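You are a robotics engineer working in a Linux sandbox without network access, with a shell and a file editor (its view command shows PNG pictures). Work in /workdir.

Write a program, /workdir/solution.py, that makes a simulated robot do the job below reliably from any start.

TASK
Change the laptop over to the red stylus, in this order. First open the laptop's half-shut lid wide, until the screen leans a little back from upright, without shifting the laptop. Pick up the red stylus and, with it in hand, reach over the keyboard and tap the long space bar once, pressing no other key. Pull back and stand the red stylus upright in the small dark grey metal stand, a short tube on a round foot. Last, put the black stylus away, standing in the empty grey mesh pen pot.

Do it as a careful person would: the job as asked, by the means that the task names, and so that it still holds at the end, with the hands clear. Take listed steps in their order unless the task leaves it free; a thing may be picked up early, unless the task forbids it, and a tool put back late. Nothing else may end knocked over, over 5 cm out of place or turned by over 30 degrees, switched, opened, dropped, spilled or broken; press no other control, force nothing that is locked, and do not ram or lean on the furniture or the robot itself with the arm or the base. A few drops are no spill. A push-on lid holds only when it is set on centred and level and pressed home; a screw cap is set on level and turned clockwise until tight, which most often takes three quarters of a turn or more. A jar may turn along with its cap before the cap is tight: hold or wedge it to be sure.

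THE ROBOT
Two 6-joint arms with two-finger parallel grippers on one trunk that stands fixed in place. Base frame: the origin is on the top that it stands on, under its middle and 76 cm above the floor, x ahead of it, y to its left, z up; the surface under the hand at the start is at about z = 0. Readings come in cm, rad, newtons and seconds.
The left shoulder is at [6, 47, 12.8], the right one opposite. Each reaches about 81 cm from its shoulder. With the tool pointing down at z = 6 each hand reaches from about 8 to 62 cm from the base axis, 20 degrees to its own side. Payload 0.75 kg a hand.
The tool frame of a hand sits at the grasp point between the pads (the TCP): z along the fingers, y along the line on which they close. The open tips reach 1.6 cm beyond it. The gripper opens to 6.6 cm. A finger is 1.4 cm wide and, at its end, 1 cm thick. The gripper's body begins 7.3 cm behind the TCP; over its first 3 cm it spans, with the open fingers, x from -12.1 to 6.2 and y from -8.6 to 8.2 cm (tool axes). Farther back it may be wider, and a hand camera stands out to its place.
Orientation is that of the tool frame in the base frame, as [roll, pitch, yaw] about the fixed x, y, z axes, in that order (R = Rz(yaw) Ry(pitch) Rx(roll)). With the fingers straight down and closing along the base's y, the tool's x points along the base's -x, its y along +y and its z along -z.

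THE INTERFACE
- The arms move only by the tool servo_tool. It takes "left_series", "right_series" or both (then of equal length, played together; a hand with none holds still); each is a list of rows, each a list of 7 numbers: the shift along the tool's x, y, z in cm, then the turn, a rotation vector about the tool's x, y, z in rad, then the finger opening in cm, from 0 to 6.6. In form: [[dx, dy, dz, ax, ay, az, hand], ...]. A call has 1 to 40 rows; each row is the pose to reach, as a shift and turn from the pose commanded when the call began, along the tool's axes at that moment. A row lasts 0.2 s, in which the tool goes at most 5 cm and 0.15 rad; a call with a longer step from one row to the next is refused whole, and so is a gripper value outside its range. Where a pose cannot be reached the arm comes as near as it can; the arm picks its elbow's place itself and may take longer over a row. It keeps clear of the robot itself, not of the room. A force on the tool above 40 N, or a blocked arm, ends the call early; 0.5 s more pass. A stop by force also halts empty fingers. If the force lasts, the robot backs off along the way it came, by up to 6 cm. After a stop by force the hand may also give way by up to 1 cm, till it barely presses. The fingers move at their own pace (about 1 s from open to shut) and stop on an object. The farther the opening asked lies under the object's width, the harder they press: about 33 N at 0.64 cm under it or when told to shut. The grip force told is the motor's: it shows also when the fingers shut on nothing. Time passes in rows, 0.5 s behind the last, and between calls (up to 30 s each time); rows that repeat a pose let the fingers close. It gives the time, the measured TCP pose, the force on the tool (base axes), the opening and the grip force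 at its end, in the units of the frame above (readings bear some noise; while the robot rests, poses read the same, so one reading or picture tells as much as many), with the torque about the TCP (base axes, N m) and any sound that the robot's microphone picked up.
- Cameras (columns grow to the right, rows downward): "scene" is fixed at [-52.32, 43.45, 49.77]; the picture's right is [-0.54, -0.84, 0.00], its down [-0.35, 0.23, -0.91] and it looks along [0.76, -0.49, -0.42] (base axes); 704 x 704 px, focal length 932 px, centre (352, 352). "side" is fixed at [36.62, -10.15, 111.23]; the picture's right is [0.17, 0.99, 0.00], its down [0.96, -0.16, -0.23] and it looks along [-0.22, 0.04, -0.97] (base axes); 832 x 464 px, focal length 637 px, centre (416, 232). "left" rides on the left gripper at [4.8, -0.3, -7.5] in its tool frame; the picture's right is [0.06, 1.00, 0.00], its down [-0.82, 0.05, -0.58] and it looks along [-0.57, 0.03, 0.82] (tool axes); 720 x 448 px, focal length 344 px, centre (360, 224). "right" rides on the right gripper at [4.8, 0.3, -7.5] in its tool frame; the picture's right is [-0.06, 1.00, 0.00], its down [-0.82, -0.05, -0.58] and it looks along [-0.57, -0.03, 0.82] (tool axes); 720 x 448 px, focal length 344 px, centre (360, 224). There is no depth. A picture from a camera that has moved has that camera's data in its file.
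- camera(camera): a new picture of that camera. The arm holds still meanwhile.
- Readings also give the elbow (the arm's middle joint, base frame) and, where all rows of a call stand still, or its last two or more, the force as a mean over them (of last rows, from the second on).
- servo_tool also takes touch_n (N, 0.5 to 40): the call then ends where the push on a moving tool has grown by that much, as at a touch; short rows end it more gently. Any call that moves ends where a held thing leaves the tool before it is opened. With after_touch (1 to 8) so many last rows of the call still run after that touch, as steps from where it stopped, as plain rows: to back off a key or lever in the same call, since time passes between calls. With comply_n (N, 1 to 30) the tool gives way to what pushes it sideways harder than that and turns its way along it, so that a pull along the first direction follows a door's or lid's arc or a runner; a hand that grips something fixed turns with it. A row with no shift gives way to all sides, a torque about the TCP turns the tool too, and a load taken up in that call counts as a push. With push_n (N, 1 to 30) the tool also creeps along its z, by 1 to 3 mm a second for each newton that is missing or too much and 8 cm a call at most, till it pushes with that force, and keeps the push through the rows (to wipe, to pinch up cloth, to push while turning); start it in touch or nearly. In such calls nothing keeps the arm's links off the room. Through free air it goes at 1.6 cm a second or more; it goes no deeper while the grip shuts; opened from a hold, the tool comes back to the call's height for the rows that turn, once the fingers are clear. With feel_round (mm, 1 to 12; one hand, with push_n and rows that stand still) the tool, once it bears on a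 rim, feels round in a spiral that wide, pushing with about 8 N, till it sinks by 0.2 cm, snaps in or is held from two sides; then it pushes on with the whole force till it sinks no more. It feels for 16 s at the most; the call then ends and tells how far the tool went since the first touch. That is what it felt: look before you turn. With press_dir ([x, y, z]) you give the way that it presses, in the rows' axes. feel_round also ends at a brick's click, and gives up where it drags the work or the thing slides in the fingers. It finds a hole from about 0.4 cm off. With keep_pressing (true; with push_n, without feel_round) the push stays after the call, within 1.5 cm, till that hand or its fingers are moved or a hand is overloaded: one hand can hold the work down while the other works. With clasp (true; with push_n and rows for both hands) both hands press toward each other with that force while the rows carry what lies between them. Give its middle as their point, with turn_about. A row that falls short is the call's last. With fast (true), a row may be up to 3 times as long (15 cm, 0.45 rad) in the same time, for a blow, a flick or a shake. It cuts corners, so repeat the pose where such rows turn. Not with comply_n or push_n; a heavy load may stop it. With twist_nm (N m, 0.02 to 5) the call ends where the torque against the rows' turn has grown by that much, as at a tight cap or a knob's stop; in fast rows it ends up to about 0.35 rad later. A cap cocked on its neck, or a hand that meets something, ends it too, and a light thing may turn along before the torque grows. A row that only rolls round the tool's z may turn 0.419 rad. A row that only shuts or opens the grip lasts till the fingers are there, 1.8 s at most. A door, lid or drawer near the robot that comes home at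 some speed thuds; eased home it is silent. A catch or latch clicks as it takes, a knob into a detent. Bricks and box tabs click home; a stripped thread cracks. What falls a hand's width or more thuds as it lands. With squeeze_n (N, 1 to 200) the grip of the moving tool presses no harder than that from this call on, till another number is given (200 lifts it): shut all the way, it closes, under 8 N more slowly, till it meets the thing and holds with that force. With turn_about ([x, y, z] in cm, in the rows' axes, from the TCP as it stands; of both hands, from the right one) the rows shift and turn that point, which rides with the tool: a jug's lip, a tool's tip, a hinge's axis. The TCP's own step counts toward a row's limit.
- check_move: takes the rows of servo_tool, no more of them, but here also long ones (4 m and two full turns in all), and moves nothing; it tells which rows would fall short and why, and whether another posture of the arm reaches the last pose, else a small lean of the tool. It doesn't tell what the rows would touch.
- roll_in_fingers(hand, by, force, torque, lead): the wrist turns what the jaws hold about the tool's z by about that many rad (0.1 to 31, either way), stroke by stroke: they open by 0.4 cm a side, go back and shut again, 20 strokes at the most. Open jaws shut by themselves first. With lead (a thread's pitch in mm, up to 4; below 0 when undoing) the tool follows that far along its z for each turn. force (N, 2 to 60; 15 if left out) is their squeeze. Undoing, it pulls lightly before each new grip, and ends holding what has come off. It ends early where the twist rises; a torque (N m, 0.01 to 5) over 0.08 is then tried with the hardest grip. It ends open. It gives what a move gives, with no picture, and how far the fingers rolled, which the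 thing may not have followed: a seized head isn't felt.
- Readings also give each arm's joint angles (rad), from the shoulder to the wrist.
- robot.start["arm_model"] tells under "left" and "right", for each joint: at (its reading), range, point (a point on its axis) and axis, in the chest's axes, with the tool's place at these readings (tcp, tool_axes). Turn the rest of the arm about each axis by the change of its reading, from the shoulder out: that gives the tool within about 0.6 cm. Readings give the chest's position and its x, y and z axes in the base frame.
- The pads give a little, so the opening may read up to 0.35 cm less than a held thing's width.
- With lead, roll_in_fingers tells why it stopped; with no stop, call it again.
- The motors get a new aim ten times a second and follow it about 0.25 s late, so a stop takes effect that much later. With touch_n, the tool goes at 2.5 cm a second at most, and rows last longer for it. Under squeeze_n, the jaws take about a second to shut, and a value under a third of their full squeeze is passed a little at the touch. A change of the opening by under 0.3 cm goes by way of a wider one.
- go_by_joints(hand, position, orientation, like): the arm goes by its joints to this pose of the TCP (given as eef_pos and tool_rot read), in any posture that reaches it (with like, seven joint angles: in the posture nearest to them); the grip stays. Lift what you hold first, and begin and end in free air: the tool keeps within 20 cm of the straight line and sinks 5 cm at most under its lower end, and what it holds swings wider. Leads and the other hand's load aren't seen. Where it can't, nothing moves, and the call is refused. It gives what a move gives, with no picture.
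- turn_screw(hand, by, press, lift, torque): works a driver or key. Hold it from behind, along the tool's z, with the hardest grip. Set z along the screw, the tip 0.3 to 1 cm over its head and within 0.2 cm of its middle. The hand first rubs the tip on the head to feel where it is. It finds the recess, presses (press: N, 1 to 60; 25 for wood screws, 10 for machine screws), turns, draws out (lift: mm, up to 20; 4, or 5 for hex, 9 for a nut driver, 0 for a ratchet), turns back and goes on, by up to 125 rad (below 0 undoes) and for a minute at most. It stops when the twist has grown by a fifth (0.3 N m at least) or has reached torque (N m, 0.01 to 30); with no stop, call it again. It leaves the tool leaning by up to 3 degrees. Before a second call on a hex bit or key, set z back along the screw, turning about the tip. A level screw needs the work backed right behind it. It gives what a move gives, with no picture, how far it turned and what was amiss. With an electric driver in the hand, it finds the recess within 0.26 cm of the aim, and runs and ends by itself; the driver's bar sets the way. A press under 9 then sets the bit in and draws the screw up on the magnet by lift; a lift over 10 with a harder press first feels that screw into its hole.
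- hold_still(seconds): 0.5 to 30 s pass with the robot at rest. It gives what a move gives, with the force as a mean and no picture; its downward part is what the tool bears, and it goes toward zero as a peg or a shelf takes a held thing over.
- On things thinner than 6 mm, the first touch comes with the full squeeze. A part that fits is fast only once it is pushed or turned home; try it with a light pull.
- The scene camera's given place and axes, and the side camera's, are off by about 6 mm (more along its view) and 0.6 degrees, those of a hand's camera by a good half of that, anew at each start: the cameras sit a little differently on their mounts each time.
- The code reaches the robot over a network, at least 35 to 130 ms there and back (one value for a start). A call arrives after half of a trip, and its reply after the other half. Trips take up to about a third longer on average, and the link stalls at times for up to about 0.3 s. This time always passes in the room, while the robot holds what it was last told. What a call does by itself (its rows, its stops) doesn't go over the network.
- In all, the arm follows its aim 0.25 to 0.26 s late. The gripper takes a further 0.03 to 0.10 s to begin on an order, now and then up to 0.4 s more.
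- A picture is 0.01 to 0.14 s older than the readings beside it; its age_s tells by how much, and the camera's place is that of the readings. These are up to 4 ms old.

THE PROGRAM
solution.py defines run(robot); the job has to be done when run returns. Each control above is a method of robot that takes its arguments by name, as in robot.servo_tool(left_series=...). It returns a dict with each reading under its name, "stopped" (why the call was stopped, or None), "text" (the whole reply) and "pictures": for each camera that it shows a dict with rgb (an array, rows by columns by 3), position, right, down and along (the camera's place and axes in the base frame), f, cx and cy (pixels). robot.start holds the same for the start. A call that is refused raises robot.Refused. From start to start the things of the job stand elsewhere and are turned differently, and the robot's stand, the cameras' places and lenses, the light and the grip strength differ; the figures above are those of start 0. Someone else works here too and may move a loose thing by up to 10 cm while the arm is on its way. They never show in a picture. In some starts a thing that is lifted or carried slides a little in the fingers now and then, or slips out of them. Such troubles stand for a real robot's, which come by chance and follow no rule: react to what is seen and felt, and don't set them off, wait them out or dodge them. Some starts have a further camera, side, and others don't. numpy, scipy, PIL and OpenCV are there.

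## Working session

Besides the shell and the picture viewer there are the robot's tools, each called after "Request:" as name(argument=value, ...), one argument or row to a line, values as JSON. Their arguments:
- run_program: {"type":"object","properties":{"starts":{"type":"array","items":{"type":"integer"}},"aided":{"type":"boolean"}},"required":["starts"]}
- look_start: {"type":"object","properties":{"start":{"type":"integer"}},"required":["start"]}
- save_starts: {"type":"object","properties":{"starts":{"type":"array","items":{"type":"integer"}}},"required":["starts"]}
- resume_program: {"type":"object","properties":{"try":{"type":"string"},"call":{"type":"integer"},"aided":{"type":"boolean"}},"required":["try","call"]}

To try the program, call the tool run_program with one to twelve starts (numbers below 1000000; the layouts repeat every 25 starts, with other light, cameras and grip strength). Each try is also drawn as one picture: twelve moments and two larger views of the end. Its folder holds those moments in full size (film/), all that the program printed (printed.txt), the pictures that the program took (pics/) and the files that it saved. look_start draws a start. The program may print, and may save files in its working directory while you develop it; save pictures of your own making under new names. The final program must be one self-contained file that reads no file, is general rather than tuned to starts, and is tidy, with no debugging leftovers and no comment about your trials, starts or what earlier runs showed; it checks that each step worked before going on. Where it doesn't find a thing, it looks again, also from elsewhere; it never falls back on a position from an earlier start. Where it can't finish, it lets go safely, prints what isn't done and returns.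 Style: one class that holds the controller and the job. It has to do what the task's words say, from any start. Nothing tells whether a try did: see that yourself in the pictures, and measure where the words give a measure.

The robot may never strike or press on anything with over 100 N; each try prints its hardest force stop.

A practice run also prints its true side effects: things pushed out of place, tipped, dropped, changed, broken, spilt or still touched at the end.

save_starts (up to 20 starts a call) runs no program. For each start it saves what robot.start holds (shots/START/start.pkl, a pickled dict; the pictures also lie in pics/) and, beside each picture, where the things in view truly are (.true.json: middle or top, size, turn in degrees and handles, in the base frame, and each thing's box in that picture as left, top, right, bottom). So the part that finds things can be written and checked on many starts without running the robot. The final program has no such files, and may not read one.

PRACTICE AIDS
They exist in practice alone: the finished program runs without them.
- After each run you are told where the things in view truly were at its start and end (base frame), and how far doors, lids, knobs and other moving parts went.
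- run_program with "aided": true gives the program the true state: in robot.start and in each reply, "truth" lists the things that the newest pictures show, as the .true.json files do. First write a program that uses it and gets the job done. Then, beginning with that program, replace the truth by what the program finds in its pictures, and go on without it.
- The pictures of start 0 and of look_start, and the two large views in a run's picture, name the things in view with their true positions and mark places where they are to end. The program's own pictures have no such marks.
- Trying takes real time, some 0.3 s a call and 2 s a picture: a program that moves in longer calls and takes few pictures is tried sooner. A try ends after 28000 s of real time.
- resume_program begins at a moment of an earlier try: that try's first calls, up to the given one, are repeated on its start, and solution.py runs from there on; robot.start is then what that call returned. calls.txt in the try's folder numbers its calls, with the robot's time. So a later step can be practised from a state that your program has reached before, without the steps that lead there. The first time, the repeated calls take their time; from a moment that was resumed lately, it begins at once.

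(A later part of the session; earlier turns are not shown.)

Request:
run_program(
  starts=[0,1,5,7,9,12,17,19],
)

```text
start 0: the program ran to its end; ended at 81 s after 66 calls; force stops 0; side effects: none; picture: runs/006_start0/film.png
truly, at the start (base frame, cm): laptop lid middle [42.2, 10.2, 7.8], turned to 35.0 degrees (shut 0.0, open 105.0); stylus middle [15.1, 8.8, 0.5], turned -160.0 degrees; space bar middle [39.5, 12.3, 1.1], slid to -0.0 (shut 0.0, open 0.1); stylus stand top [21.6, -3.0, 0.8], turned 25.0 degrees; stylus middle [9.6, 26.5, 0.5], turned -135.0 degrees; pens top [38.0, -28.2, 0.4], turned 24.0 degrees; mug middle [33.0, -46.0, 5.3], turned 115.0 degrees; coaster middle [33.8, -47.6, 0.3], turned -90.0 degrees; left alt key middle [39.0, 18.0, 1.1], slid to -0.0 (shut 0.0, open 0.1); fn key middle [38.8, 19.9, 1.1], slid to -0.0 (shut 0.0, open 0.1); trackpad middle [33.5, 9.4, 0.8], slid to -0.0 (shut 0.0, open 0.1); left ctrl key middle [38.6, 22.3, 1.1], slid to -0.0 (shut 0.0, open 0.1); letter x key middle [41.0, 16.8, 1.1], slid to -0.0 (shut 0.0, open 0.1); letter z key middle [40.9, 18.7, 1.1], slid to -0.0 (shut 0.0, open 0.1); letter c key middle [41.2, 14.9, 1.1], slid to -0.0 (shut 0.0, open 0.1); left shift key middle [40.6, 21.8, 1.1], slid to -0.0 (shut 0.0, open 0.1)
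truly, at the end (base frame, cm): laptop lid middle [42.2, 10.2, 7.8], turned to 35.0 degrees (shut 0.0, open 105.0); stylus middle [15.1, 8.8, 0.5], turned -160.0 degrees; space bar middle [39.5, 12.3, 1.1], slid to -0.0 (shut 0.0, open 0.1); stylus stand top [21.6, -3.0, 0.8], turned 25.0 degrees; stylus middle [9.6, 26.5, 0.5], turned -135.0 degrees; pens top [38.0, -28.2, 0.4], turned 24.0 degrees; stylus stand middle [21.6, -3.0, 2.5], turned 25.0 degrees; trackpad middle [33.5, 9.4, 0.8], slid to -0.0 (shut 0.0, open 0.1); left arrow key middle [40.0, 0.9, 1.1], slid to -0.0 (shut 0.0, open 0.1); down arrow key middle [40.2, -1.0, 1.1], slid to -0.0 (shut 0.0, open 0.1); right arrow key middle [40.3, -2.9, 1.1], slid to -0.0 (shut 0.0, open 0.1); right ctrl key middle [40.3, 2.9, 1.1], slid to -0.0 (shut 0.0, open 0.1); up arrow key middle [41.1, -0.9, 1.1], slid to -0.0 (shut 0.0, open 0.1); menu key middle [40.1, 4.8, 1.1], slid to -0.0 (shut 0.0, open 0.1); right alt key middle [40.0, 6.6, 1.1], slid to -0.0 (shut 0.0, open 0.1); slash key middle [42.4, 1.6, 1.1], slid to -0.0 (shut 0.0, open 0.1)
truly, parts that move: laptop lid turns from 0 (shut) to 105 (open) degrees: 35 at the start, 35 to 35 on the way, 35 at the end; space bar slides from 0 (shut) to 1 (open) mm: -0 at the start, -0 to -0 on the way, -0 at the end; left alt key slides from 0 (shut) to 1 (open) mm: -0 at the start, -0 to -0 on the way, -0 at the end; fn key slides from 0 (shut) to 1 (open) mm: -0 at the start, -0 to -0 on the way, -0 at the end; trackpad slides from 0 (shut) to 1 (open) mm: -0 at the start, -0 to -0 on the way, -0 at the end; left ctrl key slides from 0 (shut) to 1 (open) mm: -0 at the start, -0 to -0 on the way, -0 at the end; letter x key slides from 0 (shut) to 1 (open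) mm: -0 at the start, -0 to -0 on the way, -0 at the end; letter z key slides from 0 (shut) to 1 (open) mm: -0 at the start, -0 to -0 on the way, -0 at the end
18 131 0.0008 190

start 1: the program ran to its end; ended at 81 s after 65 calls; force stops 0; side effects: none; picture: runs/006_start1/film.png
truly, at the start (base frame, cm): laptop lid middle [47.2, 10.2, 7.8], turned to 35.0 degrees (shut 0.0, open 105.0); stylus middle [15.9, 0.5, 0.5], turned -138.0 degrees; space bar middle [44.5, 12.3, 1.1], slid to -0.0 (shut 0.0, open 0.1); stylus stand top [16.7, -14.6, 0.8], turned -138.0 degrees; stylus middle [15.8, 16.8, 0.5], turned -135.0 degrees; pens top [46.1, -13.1, 0.4], turned -97.0 degrees; stylus stand middle [16.7, -14.6, 2.5], turned -138.0 degrees; pen pot middle [46.1, -13.1, 4.9], turned -97.0 degrees; trackpad middle [38.5, 9.4, 0.8], slid to -0.0 (shut 0.0, open 0.1); fn key middle [43.8, 19.9, 1.1], slid to -0.0 (shut 0.0, open 0.1); left ctrl key middle [43.6, 22.3, 1.1], slid to -0.0 (shut 0.0, open 0.1); left alt key middle [44.0, 18.0, 1.1], slid to -0.0 (shut 0.0, open 0.1); left shift key middle [45.6, 21.8, 1.1], slid to -0.0 (shut 0.0, open 0.1); letter z key middle [45.9, 18.7, 1.1], slid to -0.0 (shut 0.0, open 0.1); letter x key middle [46.0, 16.8, 1.1], slid to -0.0 (shut 0.0, open 0.1); computer mouse middle [17.5, -26.0, 1.9], turned 6.0 degrees
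truly, at the end (base frame, cm): laptop lid middle [47.2, 10.2, 7.8], turned to 35.0 degrees (shut 0.0, open 105.0); stylus middle [15.9, 0.5, 0.5], turned -138.0 degrees; space bar middle [44.5, 12.3, 1.1], slid to -0.0 (shut 0.0, open 0.1); stylus stand top [16.7, -14.6, 0.8], turned -138.0 degrees; stylus middle [15.8, 16.8, 0.5], turned -135.0 degrees; pens top [46.1, -13.1, 0.4], turned -97.0 degrees; stylus stand middle [16.7, -14.6, 2.5], turned -138.0 degrees; trackpad middle [38.5, 9.4, 0.8], slid to -0.0 (shut 0.0, open 0.1); down arrow key middle [45.2, -1.0, 1.1], slid to -0.0 (shut 0.0, open 0.1); left arrow key middle [45.0, 0.9, 1.1], slid to -0.0 (shut 0.0, open 0.1); right arrow key middle [45.3, -2.9, 1.1], slid to -0.0 (shut 0.0, open 0.1); right ctrl key middle [45.3, 2.8, 1.1], slid to -0.0 (shut 0.0, open 0.1); up arrow key middle [46.1, -0.9, 1.1], slid to -0.0 (shut 0.0, open 0.1); pen pot middle [46.1, -13.1, 4.9], turned -97.0 degrees; menu key middle [45.1, 4.7, 1.1], slid to -0.0 (shut 0.0, open 0.1); right alt key middle [45.0, 6.6, 1.1], slid to -0.0 (shut 0.0, open 0.1)
truly, parts that move: laptop lid turns from 0 (shut) to 105 (open) degrees: 35 at the start, 35 to 35 on the way, 35 at the end; space bar slides from 0 (shut) to 1 (open) mm: -0 at the start, -0 to -0 on the way, -0 at the end; trackpad slides from 0 (shut) to 1 (open) mm: -0 at the start, -0 to -0 on the way, -0 at the end; fn key slides from 0 (shut) to 1 (open) mm: -0 at the start, -0 to -0 on the way, -0 at the end; left ctrl key slides from 0 (shut) to 1 (open) mm: -0 at the start, -0 to -0 on the way, -0 at the end; left alt key slides from 0 (shut) to 1 (open) mm: -0 at the start, -0 to -0 on the way, -0 at the end; left shift key slides from 0 (shut) to 1 (open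) mm: -0 at the start, -0 to -0 on the way, -0 at the end; letter z key slides from 0 (shut) to 1 (open) mm: -0 at the start, -0 to -0 on the way, -0 at the end
18 138 0.0008 194

start 5: the program ran to its end; ended at 84 s after 67 calls; force stops 0; side effects: none; picture: runs/006_start5/film.png
truly, at the start (base frame, cm): laptop lid middle [42.2, 5.2, 7.8], turned to 35.0 degrees (shut 0.0, open 105.0); stylus middle [14.4, 6.4, 0.5], turned -79.0 degrees; space bar middle [39.5, 7.3, 1.1], slid to -0.0 (shut 0.0, open 0.1); stylus stand top [24.1, -26.9, 0.8], turned 174.0 degrees; stylus middle [23.3, 29.5, 0.5], turned -98.0 degrees; pens top [44.8, -29.2, 0.4], turned 100.0 degrees; trackpad middle [33.5, 4.4, 0.8], slid to -0.0 (shut 0.0, open 0.1); left alt key middle [39.0, 13.0, 1.1], slid to -0.0 (shut 0.0, open 0.1); fn key middle [38.8, 14.9, 1.1], slid to -0.0 (shut 0.0, open 0.1); left ctrl key middle [38.6, 17.3, 1.1], slid to -0.0 (shut 0.0, open 0.1); stylus stand middle [24.1, -26.9, 2.5], turned 174.0 degrees; right arrow key middle [40.3, -7.9, 1.1], slid to -0.0 (shut 0.0, open 0.1); down arrow key middle [40.2, -6.0, 1.1], slid to -0.0 (shut 0.0, open 0.1); right alt key middle [40.0, 1.6, 1.1], slid to -0.0 (shut 0.0, open 0.1); letter n key middle [41.7, 4.2, 1.1], slid to -0.0 (shut 0.0, open 0.1); left arrow key middle [40.0, -4.1, 1.1], slid to -0.0 (shut 0.0, open 0.1)
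truly, at the end (base frame, cm): laptop lid middle [42.2, 5.2, 7.8], turned to 35.0 degrees (shut 0.0, open 105.0); stylus middle [14.4, 6.4, 0.5], turned -79.0 degrees; space bar middle [39.5, 7.3, 1.1], slid to -0.0 (shut 0.0, open 0.1); stylus stand top [24.1, -26.9, 0.8], turned 174.0 degrees; stylus middle [23.3, 29.5, 0.5], turned -98.0 degrees; pens top [44.8, -29.2, 0.4], turned 100.0 degrees; trackpad middle [33.5, 4.4, 0.8], slid to -0.0 (shut 0.0, open 0.1); menu key middle [40.1, -0.3, 1.1], slid to -0.0 (shut 0.0, open 0.1); left arrow key middle [40.0, -4.1, 1.1], slid to -0.0 (shut 0.0, open 0.1); right ctrl key middle [40.3, -2.2, 1.1], slid to -0.0 (shut 0.0, open 0.1); right alt key middle [40.0, 1.6, 1.1], slid to -0.0 (shut 0.0, open 0.1); down arrow key middle [40.2, -6.0, 1.1], slid to -0.0 (shut 0.0, open 0.1); up arrow key middle [41.1, -5.9, 1.1], slid to -0.0 (shut 0.0, open 0.1); right arrow key middle [40.3, -7.9, 1.1], slid to -0.0 (shut 0.0, open 0.1); comma key middle [42.0, 0.4, 1.1], slid to -0.0 (shut 0.0, open 0.1); full stop key middle [42.2, -1.5, 1.1], slid to -0.0 (shut 0.0, open 0.1)
truly, parts that move: laptop lid turns from 0 (shut) to 105 (open) degrees: 35 at the start, 35 to 35 on the way, 35 at the end; space bar slides from 0 (shut) to 1 (open) mm: -0 at the start, -0 to -0 on the way, -0 at the end; trackpad slides from 0 (shut) to 1 (open) mm: -0 at the start, -0 to -0 on the way, -0 at the end; left alt key slides from 0 (shut) to 1 (open) mm: -0 at the start, -0 to -0 on the way, -0 at the end; fn key slides from 0 (shut) to 1 (open) mm: -0 at the start, -0 to -0 on the way, -0 at the end; left ctrl key slides from 0 (shut) to 1 (open) mm: -0 at the start, -0 to -0 on the way, -0 at the end; right arrow key slides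 from 0 (shut) to 1 (open) mm: -0 at the start, -0 to -0 on the way, -0 at the end; down arrow key slides from 0 (shut) to 1 (open) mm: -0 at the start, -0 to -0 on the way, -0 at the end
18 130 0.0008 197

start 7: the program ran to its end; ended at 85 s after 67 calls; force stops 0; side effects: none; picture: runs/006_start7/film.png
truly, at the start (base frame, cm): laptop lid middle [42.2, 5.2, 7.8], turned to 35.0 degrees (shut 0.0, open 105.0); stylus middle [14.2, -8.7, 0.5], turned 21.0 degrees; space bar middle [39.5, 7.3, 1.1], slid to -0.0 (shut 0.0, open 0.1); stylus stand top [24.6, -19.0, 0.8], turned -167.0 degrees; stylus middle [13.1, 10.2, 0.5], turned 125.0 degrees; pens top [35.9, -20.5, 0.4], turned 90.0 degrees; pen pot middle [35.9, -20.5, 4.9], turned 90.0 degrees; stylus stand middle [24.6, -19.0, 2.5], turned -167.0 degrees; trackpad middle [33.5, 4.4, 0.8], slid to -0.0 (shut 0.0, open 0.1); left alt key middle [39.0, 13.0, 1.1], slid to -0.0 (shut 0.0, open 0.1); fn key middle [38.8, 14.9, 1.1], slid to -0.0 (shut 0.0, open 0.1); left ctrl key middle [38.6, 17.3, 1.1], slid to -0.0 (shut 0.0, open 0.1); letter x key middle [41.0, 11.8, 1.1], slid to -0.0 (shut 0.0, open 0.1); letter c key middle [41.2, 9.9, 1.1], slid to -0.0 (shut 0.0, open 0.1); letter z key middle [40.9, 13.7, 1.1], slid to -0.0 (shut 0.0, open 0.1); letter v key middle [41.4, 8.0, 1.1], slid to -0.0 (shut 0.0, open 0.1)
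truly, at the end (base frame, cm): laptop lid middle [42.2, 5.2, 7.8], turned to 35.0 degrees (shut 0.0, open 105.0); stylus middle [14.2, -8.7, 0.5], turned 21.0 degrees; space bar middle [39.5, 7.3, 1.1], slid to -0.0 (shut 0.0, open 0.1); stylus stand top [24.6, -19.0, 0.8], turned -167.0 degrees; stylus middle [13.1, 10.2, 0.5], turned 125.0 degrees; pens top [35.9, -20.5, 0.4], turned 90.0 degrees; trackpad middle [33.5, 4.4, 0.8], slid to -0.0 (shut 0.0, open 0.1); left arrow key middle [40.0, -4.1, 1.1], slid to -0.0 (shut 0.0, open 0.1); right ctrl key middle [40.3, -2.2, 1.1], slid to -0.0 (shut 0.0, open 0.1); menu key middle [40.1, -0.3, 1.1], slid to -0.0 (shut 0.0, open 0.1); right alt key middle [40.0, 1.6, 1.1], slid to -0.0 (shut 0.0, open 0.1); down arrow key middle [40.2, -6.0, 1.1], slid to -0.0 (shut 0.0, open 0.1); right arrow key middle [40.3, -7.9, 1.1], slid to -0.0 (shut 0.0, open 0.1); up arrow key middle [41.1, -5.9, 1.1], slid to -0.0 (shut 0.0, open 0.1); full stop key middle [42.2, -1.5, 1.1], slid to -0.0 (shut 0.0, open 0.1); comma key middle [42.0, 0.4, 1.1], slid to -0.0 (shut 0.0, open 0.1)
truly, parts that move: laptop lid turns from 0 (shut) to 105 (open) degrees: 35 at the start, 35 to 35 on the way, 35 at the end; space bar slides from 0 (shut) to 1 (open) mm: -0 at the start, -0 to -0 on the way, -0 at the end; trackpad slides from 0 (shut) to 1 (open) mm: -0 at the start, -0 to -0 on the way, -0 at the end; left alt key slides from 0 (shut) to 1 (open) mm: -0 at the start, -0 to -0 on the way, -0 at the end; fn key slides from 0 (shut) to 1 (open) mm: -0 at the start, -0 to -0 on the way, -0 at the end; left ctrl key slides from 0 (shut) to 1 (open) mm: -0 at the start, -0 to -0 on the way, -0 at the end; letter x key slides from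 0 (shut) to 1 (open) mm: -0 at the start, -0 to -0 on the way, -0 at the end; letter c key slides from 0 (shut) to 1 (open) mm: -0 at the start, -0 to -0 on the way, -0 at the end
18 129 0.0008 195

start 9: the program ran to its end; ended at 80 s after 65 calls; force stops 0; side effects: none; picture: runs/006_start9/film.png
truly, at the start (base frame, cm): laptop lid middle [42.2, 15.2, 7.8], turned to 35.0 degrees (shut 0.0, open 105.0); stylus middle [12.0, 9.5, 0.5], turned 64.0 degrees; space bar middle [39.5, 17.3, 1.1], slid to -0.0 (shut 0.0, open 0.1); stylus stand top [9.4, -10.2, 0.8], turned -141.0 degrees; stylus middle [16.8, 38.5, 0.5], turned 21.0 degrees; pens top [34.6, -13.6, 0.4], turned -74.0 degrees; mug middle [33.0, -41.0, 5.3], turned 115.0 degrees; coaster middle [33.8, -42.6, 0.3], turned -90.0 degrees; teaspoon middle [35.0, -50.5, 0.7], turned -6.0 degrees; trackpad middle [33.5, 14.4, 0.8], slid to -0.0 (shut 0.0, open 0.1); fn key middle [38.8, 24.9, 1.1], slid to -0.0 (shut 0.0, open 0.1); left alt key middle [39.0, 23.0, 1.1], slid to -0.0 (shut 0.0, open 0.1); left ctrl key middle [38.6, 27.3, 1.1], slid to -0.0 (shut 0.0, open 0.1); letter z key middle [40.9, 23.7, 1.1], slid to -0.0 (shut 0.0, open 0.1); left shift key middle [40.6, 26.8, 1.1], slid to -0.0 (shut 0.0, open 0.1); letter x key middle [41.0, 21.8, 1.1], slid to -0.0 (shut 0.0, open 0.1)
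truly, at the end (base frame, cm): laptop lid middle [42.2, 15.2, 7.8], turned to 35.0 degrees (shut 0.0, open 105.0); stylus middle [12.0, 9.5, 0.5], turned 64.0 degrees; space bar middle [39.5, 17.3, 1.1], slid to -0.0 (shut 0.0, open 0.1); stylus stand top [9.4, -10.2, 0.8], turned -141.0 degrees; stylus middle [16.8, 38.5, 0.5], turned 21.0 degrees; pens top [34.6, -13.6, 0.4], turned -74.0 degrees; pen pot middle [34.6, -13.6, 4.9], turned -74.0 degrees; down arrow key middle [40.2, 4.0, 1.1], slid to -0.0 (shut 0.0, open 0.1); right shift key middle [42.6, 3.5, 1.1], slid to -0.0 (shut 0.0, open 0.1); menu key middle [40.1, 9.8, 1.1], slid to -0.0 (shut 0.0, open 0.1); enter key middle [44.6, 3.2, 1.2], slid to -0.0 (shut 0.0, open 0.1); trackpad middle [33.5, 14.4, 0.8], slid to -0.0 (shut 0.0, open 0.1); full stop key middle [42.2, 8.5, 1.1], slid to -0.0 (shut 0.0, open 0.1); quote key middle [44.3, 5.8, 1.2], slid to -0.0 (shut 0.0, open 0.1); right alt key middle [40.0, 11.6, 1.1], slid to -0.0 (shut 0.0, open 0.1); comma key middle [42.0, 10.4, 1.1], slid to -0.0 (shut 0.0, open 0.1)
truly, parts that move: laptop lid turns from 0 (shut) to 105 (open) degrees: 35 at the start, 35 to 35 on the way, 35 at the end; space bar slides from 0 (shut) to 1 (open) mm: -0 at the start, -0 to -0 on the way, -0 at the end; trackpad slides from 0 (shut) to 1 (open) mm: -0 at the start, -0 to -0 on the way, -0 at the end; fn key slides from 0 (shut) to 1 (open) mm: -0 at the start, -0 to -0 on the way, -0 at the end; left alt key slides from 0 (shut) to 1 (open) mm: -0 at the start, -0 to -0 on the way, -0 at the end; left ctrl key slides from 0 (shut) to 1 (open) mm: -0 at the start, -0 to -0 on the way, -0 at the end; letter z key slides from 0 (shut) to 1 (open) mm: -0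 at the start, -0 to -0 on the way, -0 at the end; left shift key slides from 0 (shut) to 1 (open) mm: -0 at the start, -0 to -0 on the way, -0 at the end
18 130 0.0008 192

start 12: the program ran to its end; ended at 83 s after 65 calls; force stops 0; side effects: none; picture: runs/006_start12/film.png
truly, at the start (base frame, cm): laptop lid middle [37.2, 10.2, 7.8], turned to 35.0 degrees (shut 0.0, open 105.0); stylus middle [14.4, -3.4, 0.5], turned 30.0 degrees; space bar middle [34.5, 12.3, 1.1], slid to -0.0 (shut 0.0, open 0.1); stylus stand top [21.7, -11.5, 0.8], turned -16.0 degrees; stylus middle [4.3, 27.6, 0.5], turned 94.0 degrees; pens top [21.2, -29.0, 0.4], turned 122.0 degrees; left alt key middle [34.0, 18.0, 1.1], slid to -0.0 (shut 0.0, open 0.1); stylus stand middle [21.7, -11.5, 2.5], turned -16.0 degrees; fn key middle [33.8, 19.9, 1.1], slid to -0.0 (shut 0.0, open 0.1); letter z key middle [35.9, 18.7, 1.1], slid to -0.0 (shut 0.0, open 0.1); letter x key middle [36.0, 16.8, 1.1], slid to -0.0 (shut 0.0, open 0.1); left ctrl key middle [33.6, 22.3, 1.1], slid to -0.0 (shut 0.0, open 0.1); letter c key middle [36.2, 14.9, 1.1], slid to -0.0 (shut 0.0, open 0.1); left shift key middle [35.6, 21.8, 1.1], slid to -0.0 (shut 0.0, open 0.1); letter s key middle [37.9, 17.9, 1.2], slid to -0.0 (shut 0.0, open 0.1); letter a key middle [37.7, 19.8, 1.2], slid to -0.0 (shut 0.0, open 0.1)
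truly, at the end (base frame, cm): laptop lid middle [37.2, 10.2, 7.8], turned to 35.0 degrees (shut 0.0, open 105.0); stylus middle [14.4, -3.4, 0.5], turned 30.0 degrees; space bar middle [34.5, 12.3, 1.1], slid to -0.0 (shut 0.0, open 0.1); stylus stand top [21.7, -11.5, 0.8], turned -16.0 degrees; stylus middle [4.3, 27.6, 0.5], turned 94.0 degrees; pens top [21.2, -29.0, 0.4], turned 122.0 degrees; down arrow key middle [35.2, -1.0, 1.1], slid to -0.0 (shut 0.0, open 0.1); right arrow key middle [35.3, -2.9, 1.1], slid to -0.0 (shut 0.0, open 0.1); left arrow key middle [35.0, 0.9, 1.1], slid to -0.0 (shut 0.0, open 0.1); up arrow key middle [36.1, -0.9, 1.1], slid to -0.0 (shut 0.0, open 0.1); right ctrl key middle [35.3, 2.9, 1.1], slid to -0.0 (shut 0.0, open 0.1); stylus stand middle [21.7, -11.5, 2.5], turned -16.0 degrees; right shift key middle [37.6, -1.5, 1.1], slid to -0.0 (shut 0.0, open 0.1); menu key middle [35.1, 4.8, 1.1], slid to -0.0 (shut 0.0, open 0.1); slash key middle [37.4, 1.6, 1.1], slid to -0.0 (shut 0.0, open 0.1); full stop key middle [37.2, 3.5, 1.1], slid to -0.0 (shut 0.0, open 0.1)
truly, parts that move: laptop lid turns from 0 (shut) to 105 (open) degrees: 35 at the start, 35 to 35 on the way, 35 at the end; space bar slides from 0 (shut) to 1 (open) mm: -0 at the start, -0 to -0 on the way, -0 at the end; left alt key slides from 0 (shut) to 1 (open) mm: -0 at the start, -0 to -0 on the way, -0 at the end; fn key slides from 0 (shut) to 1 (open) mm: -0 at the start, -0 to -0 on the way, -0 at the end; letter z key slides from 0 (shut) to 1 (open) mm: -0 at the start, -0 to -0 on the way, -0 at the end; letter x key slides from 0 (shut) to 1 (open) mm: -0 at the start, -0 to -0 on the way, -0 at the end; left ctrl key slides from 0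 (shut) to 1 (open) mm: -0 at the start, -0 to -0 on the way, -0 at the end; letter c key slides from 0 (shut) to 1 (open) mm: -0 at the start, -0 to -0 on the way, -0 at the end
18 111 0.0008 190

start 17: the program ran to its end; ended at 83 s after 66 calls; force stops 0; side effects: none; picture: runs/006_start17/film.png
truly, at the start (base frame, cm): laptop lid middle [52.2, 10.2, 7.8], turned to 35.0 degrees (shut 0.0, open 105.0); stylus middle [18.4, 1.1, 0.5], turned 33.0 degrees; space bar middle [49.5, 12.3, 1.1], slid to -0.0 (shut 0.0, open 0.1); stylus stand top [29.1, -8.0, 0.8], turned -51.0 degrees; stylus middle [20.0, 20.6, 0.5], turned 72.0 degrees; pens top [49.3, -25.2, 0.4], turned -34.0 degrees; stylus stand middle [29.1, -8.0, 2.5], turned -51.0 degrees; computer mouse middle [22.5, -26.0, 1.9], turned 6.0 degrees; trackpad middle [43.5, 9.4, 0.8], slid to -0.0 (shut 0.0, open 0.1); left ctrl key middle [48.6, 22.3, 1.1], slid to -0.0 (shut 0.0, open 0.1); fn key middle [48.8, 19.9, 1.1], slid to -0.0 (shut 0.0, open 0.1); left alt key middle [49.0, 18.0, 1.1], slid to -0.0 (shut 0.0, open 0.1); pen pot middle [49.3, -25.2, 4.9], turned -34.0 degrees; right arrow key middle [50.3, -2.9, 1.1], slid to -0.0 (shut 0.0, open 0.1); laptop middle [50.0, 10.0, 0.7], turned -85.0 degrees; right alt key middle [50.0, 6.6, 1.1], slid to -0.0 (shut 0.0, open 0.1)
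truly, at the end (base frame, cm): laptop lid middle [52.2, 10.2, 7.8], turned to 35.0 degrees (shut 0.0, open 105.0); stylus middle [18.4, 1.1, 0.5], turned 33.0 degrees; space bar middle [49.5, 12.3, 1.1], slid to -0.0 (shut 0.0, open 0.1); stylus stand top [29.1, -8.0, 0.8], turned -51.0 degrees; stylus middle [20.0, 20.6, 0.5], turned 72.0 degrees; pens top [49.3, -25.2, 0.4], turned -34.0 degrees; stylus stand middle [29.1, -8.0, 2.5], turned -51.0 degrees; trackpad middle [43.5, 9.4, 0.8], slid to -0.0 (shut 0.0, open 0.1); right arrow key middle [50.3, -2.9, 1.1], slid to -0.0 (shut 0.0, open 0.1); menu key middle [50.1, 4.7, 1.1], slid to -0.0 (shut 0.0, open 0.1); up arrow key middle [51.1, -0.9, 1.1], slid to -0.0 (shut 0.0, open 0.1); computer mouse middle [22.5, -26.0, 1.9], turned 6.0 degrees; right alt key middle [50.0, 6.6, 1.1], slid to -0.0 (shut 0.0, open 0.1); right shift key middle [52.6, -1.5, 1.1], slid to -0.0 (shut 0.0, open 0.1); full stop key middle [52.2, 3.5, 1.1], slid to -0.0 (shut 0.0, open 0.1); comma key middle [52.0, 5.4, 1.1], slid to -0.0 (shut 0.0, open 0.1)
truly, parts that move: laptop lid turns from 0 (shut) to 105 (open) degrees: 35 at the start, 35 to 35 on the way, 35 at the end; space bar slides from 0 (shut) to 1 (open) mm: -0 at the start, -0 to -0 on the way, -0 at the end; trackpad slides from 0 (shut) to 1 (open) mm: -0 at the start, -0 to -0 on the way, -0 at the end; left ctrl key slides from 0 (shut) to 1 (open) mm: -0 at the start, -0 to -0 on the way, -0 at the end; fn key slides from 0 (shut) to 1 (open) mm: -0 at the start, -0 to -0 on the way, -0 at the end; left alt key slides from 0 (shut) to 1 (open) mm: -0 at the start, -0 to -0 on the way, -0 at the end; right arrow key slides from 0 (shut) to 1 (open) mm: -0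 at the start, -0 to -0 on the way, -0 at the end; right alt key slides from 0 (shut) to 1 (open) mm: -0 at the start, -0 to -0 on the way, -0 at the end
18 134 0.0009 188

start 19: the program ran to its end; ended at 84 s after 66 calls; force stops 0; side effects: none; picture: runs/006_start19/film.png
truly, at the start (base frame, cm): laptop lid middle [47.2, 5.2, 7.8], turned to 35.0 degrees (shut 0.0, open 105.0); stylus middle [28.2, 0.2, 0.5], turned 98.0 degrees; space bar middle [44.5, 7.3, 1.1], slid to -0.0 (shut 0.0, open 0.1); stylus stand top [15.8, -4.5, 0.8], turned -52.0 degrees; stylus middle [24.0, 19.3, 0.5], turned 68.0 degrees; pens top [32.1, -23.7, 0.4], turned -6.0 degrees; pen pot middle [32.1, -23.7, 4.9], turned -6.0 degrees; stylus stand middle [15.8, -4.5, 2.5], turned -52.0 degrees; trackpad middle [38.5, 4.4, 0.8], slid to -0.0 (shut 0.0, open 0.1); left alt key middle [44.0, 13.0, 1.1], slid to -0.0 (shut 0.0, open 0.1); fn key middle [43.8, 14.9, 1.1], slid to -0.0 (shut 0.0, open 0.1); right arrow key middle [45.3, -7.9, 1.1], slid to -0.0 (shut 0.0, open 0.1); down arrow key middle [45.2, -6.0, 1.1], slid to -0.0 (shut 0.0, open 0.1); left arrow key middle [45.0, -4.1, 1.1], slid to -0.0 (shut 0.0, open 0.1); left ctrl key middle [43.6, 17.3, 1.1], slid to -0.0 (shut 0.0, open 0.1); up arrow key middle [46.1, -5.9, 1.1], slid to -0.0 (shut 0.0, open 0.1)
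truly, at the end (base frame, cm): laptop lid middle [47.2, 5.2, 7.8], turned to 35.0 degrees (shut 0.0, open 105.0); stylus middle [28.2, 0.2, 0.5], turned 98.0 degrees; space bar middle [44.5, 7.3, 1.1], slid to -0.0 (shut 0.0, open 0.1); stylus stand top [15.8, -4.5, 0.8], turned -52.0 degrees; stylus middle [24.0, 19.3, 0.5], turned 68.0 degrees; pens top [32.1, -23.7, 0.4], turned -6.0 degrees; stylus stand middle [15.8, -4.5, 2.5], turned -52.0 degrees; trackpad middle [38.5, 4.4, 0.8], slid to -0.0 (shut 0.0, open 0.1); left arrow key middle [45.0, -4.1, 1.1], slid to -0.0 (shut 0.0, open 0.1); menu key middle [45.1, -0.3, 1.1], slid to -0.0 (shut 0.0, open 0.1); right ctrl key middle [45.3, -2.2, 1.1], slid to -0.0 (shut 0.0, open 0.1); right alt key middle [45.0, 1.6, 1.1], slid to -0.0 (shut 0.0, open 0.1); down arrow key middle [45.2, -6.0, 1.1], slid to -0.0 (shut 0.0, open 0.1); right arrow key middle [45.3, -7.9, 1.1], slid to -0.0 (shut 0.0, open 0.1); pen pot middle [32.1, -23.7, 4.9], turned -6.0 degrees; up arrow key middle [46.1, -5.9, 1.1], slid to -0.0 (shut 0.0, open 0.1)
truly, parts that move: laptop lid turns from 0 (shut) to 105 (open) degrees: 35 at the start, 35 to 35 on the way, 35 at the end; space bar slides from 0 (shut) to 1 (open) mm: -0 at the start, -0 to -0 on the way, -0 at the end; trackpad slides from 0 (shut) to 1 (open) mm: -0 at the start, -0 to -0 on the way, -0 at the end; left alt key slides from 0 (shut) to 1 (open) mm: -0 at the start, -0 to -0 on the way, -0 at the end; fn key slides from 0 (shut) to 1 (open) mm: -0 at the start, -0 to -0 on the way, -0 at the end; right arrow key slides from 0 (shut) to 1 (open) mm: -0 at the start, -0 to -0 on the way, -0 at the end; down arrow key slides from 0 (shut) to 1 (open) mm: -0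 at the start, -0 to -0 on the way, -0 at the end; left arrow key slides from 0 (shut) to 1 (open) mm: -0 at the start, -0 to -0 on the way, -0 at the end
18 134 0.0008 205
```

```bash
cd /workdir && cat build.sh && cat src/00_head.py
```

```text
#!/bin/bash
cd /workdir; cat src/*.py > dev/main.py; cat dev/main.py $@ > solution.py; python3 -c "import ast;ast.parse(open('solution.py').read())"
"""Change the laptop over to the red stylus.

The arms' readings are off by some degrees, so the program first calibrates both arms and their
hand cameras on the grain of the table. All things are then found in hand pictures by fitting
their shapes, and looked at again just before they are touched. Lengths are in cm, angles in rad.
"""
import itertools

import cv2
import numpy as np
from scipy import ndimage
from scipy.spatial.transform import Rotation

HANDS = ("left", "right")
X, Y, Z = np.eye(3)

# The arm: upper arm (with its offset), forearm, wrist to TCP, and the posture to wait in.
ELBOW = np.array([5.955, 0.0, 30.0])
FOREARM, HAND = 30.0, 20.0
PARKED = np.array([0.0, -0.335, 1.585, 0.0, 1.9, 0.0])
WIDE = 6.6
STYLUS = 12.2

# The gripper in its tool frame. Balls are (x, y, z, radius); a finger's y counts from its pad.
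FINGER_END = np.array([[0.82, 0.0, 1.6], [-0.19, 0.0, 1.6]])
FINGER_HULL = np.array([[0.82, 0, 1.6], [-0.19, 0, 1.6], [0.82, 0.2, 1.6], [-0.19, 0.2, 1.6], [3.0, 0, -5],
                        [-2.9, 0, -5.5], [3.0, 2.3, -5], [-2.9, 2.3, -5.5], [2.2, 1.7, -2.5]])
FINGER_BALLS = np.array([[0.3, 0.2, 1.1, 0.55], [0.25, 0.3, 0.2, 0.85], [0.6, 0.5, -1.2, 0.9], [-0.4, 0.5, -1.2, 0.9],
                         [1.0, 0.8, -3.0, 1.1], [-0.9, 0.8, -3.0, 1.1], [1.8, 1.2, -5.2, 1.4], [-1.7, 1.2, -5.2, 1.4]])
BODY_BALLS = np.array([[x, y, -9.0, 2.1] for x in (-1.5, 1.3) for y in np.linspace(-6.8, 6.8, 7)]
                      + [[x, y, z, 2.2] for x, z in ((-9.9, -10.6), (-10.3, -12.0), (-7.6, -11.8)) for y in (-1.2, 1.2)]
                      + [[-4.5, 0, -12.0, 2.0], [3.5, 0, -8.4, 0.9], [5.1, 0, -8.3, 1.3],
                         [-0.5, 0, -13.0, 3.6], [0, 0, -16.5, 4.0], [0, 0, -20.0, 4.0]])

# The robot's fixed parts as upright or leaning rods: (one end, other end, radius).
POLE = [((0, 0, 0), (0, 0, 3.0), 5.8), ((0, 0, 3.0), (-1.0, 0, 8.0), 4.5), ((-1.0, 0, 8.0), (-22.0, 0, 55.0), 2.4)]

# The part of the table that is searched: x and y ranges.
AREA = np.array([[-8.0, 72.0], [-50.0, 52.0]])

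# Survey poses of the left hand, mirrored for the right: TCP, heading and tilt (degrees).
SURVEY = [((24, 27, 31), 0, -14), ((18, 28, 24), 40, -15), ((30, 20, 28), -40, 20), ((24, 8, 26), -70, 5),
          ((24, 24, 33), -90, -15), ((38, 24, 28), -130, -15), ((24, 20, 30), -165, -10),
          ((22, 15, 23), -165, -55), ((27, 2, 23), 100, -55)]


def turn(axis, angle):
    """Rotation matrices about a unit axis; the angle may be an array."""
    k = np.cross(np.eye(3), axis)
    angle = np.asarray(angle, float)[..., None, None]
    return np.eye(3) + np.sin(angle) * k + (1 - np.cos(angle)) * (k @ k)


def frame(rot=np.eye(3), pos=(0, 0, 0)):
    """4 x 4 poses from rotations and positions."""
    rot, pos = np.asarray(rot, float), np.asarray(pos, float)
    pose = np.zeros(np.broadcast_shapes(rot.shape[:-2], pos.shape[:-1]) + (4, 4))
    pose[..., :3, :3], pose[..., :3, 3], pose[..., 3, 3] = rot, pos, 1
    return pose


def carry(pose, points):
    """Points (n, 3) taken out of the frame of each pose."""
    return points @ np.swapaxes(pose[..., :3, :3], -1, -2) + pose[..., None, :3, 3]


def shifted(pose, shift):
    return frame(pose[..., :3, :3], pose[..., :3, 3] + shift)


def tool_pose(pos, heading, tilt):
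    """Fingers down, then swung by tilt toward the heading, to which the tool's -x side points."""
    return frame(turn(Z, heading) @ turn(Y, np.pi - tilt), pos)


def unit(v):
    return v / np.maximum(np.linalg.norm(v, axis=-1, keepdims=True), 1e-9)


def rod_distance(points, a, b):
    a, b = np.asarray(a, float), np.asarray(b, float)
    along = np.clip((points - a) @ (b - a) / ((b - a) @ (b - a)), 0, 1)
    return np.linalg.norm(points - a - along[..., None] * (b - a), axis=-1)


def box_distance(points, pose, low, high):
    local = (points - pose[:3, 3]) @ pose[:3, :3]
    out = np.maximum(low - local, local - high)
    return np.linalg.norm(np.maximum(out, 0), axis=-1) + np.minimum(out.max(-1), 0)


def can_distance(points, middle, radius, height):
    out = np.stack([np.linalg.norm(points[..., :2] - middle[:2], axis=-1) - radius, points[..., 2] - height], -1)
    return np.linalg.norm(np.maximum(out, 0), axis=-1) + np.minimum(out.max(-1), 0)


class StylusJob:
    """The controller of both arms and the job. A step that can't be done raises RuntimeError."""

    def __init__(self, robot):
        self.robot = robot
        self.state = dict(robot.start)
        self.random = np.random.default_rng(0)
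        model = robot.start["arm_model"]
        chest = np.array(robot.start["chest position"])
        self.shoulder = {h: chest + model[h]["point"][1] for h in HANDS}
        self.sense = {h: np.sign(model[h]["axis"][0][2]) for h in HANDS}
        self.limits = {h: np.delete(model[h]["range"], 2, 0).T for h in HANDS}
        # Per arm: 6 joint offsets, tilt (2) and shift (3) of its foot, turn (3) and shift (3) of its camera.
        self.errors = {h: np.zeros(17) for h in HANDS}
        self.mount = {}
        # Where each joint comes to rest against its aim, after it has moved up and after it has moved down.
        self.slack = {h: np.array([[-2, 0, -2, -3, -2, -3], [2, 24, 13, 3, 6, 3]]) / 1000 for h in HANDS}
        self.aim = {h: self.joints(h) for h in HANDS}
        self.opening = {h: WIDE for h in HANDS}
        self.held = {h: None for h in HANDS}
        self.views, self.matches = [], []
        self.place, self.clutter = {}, None
```

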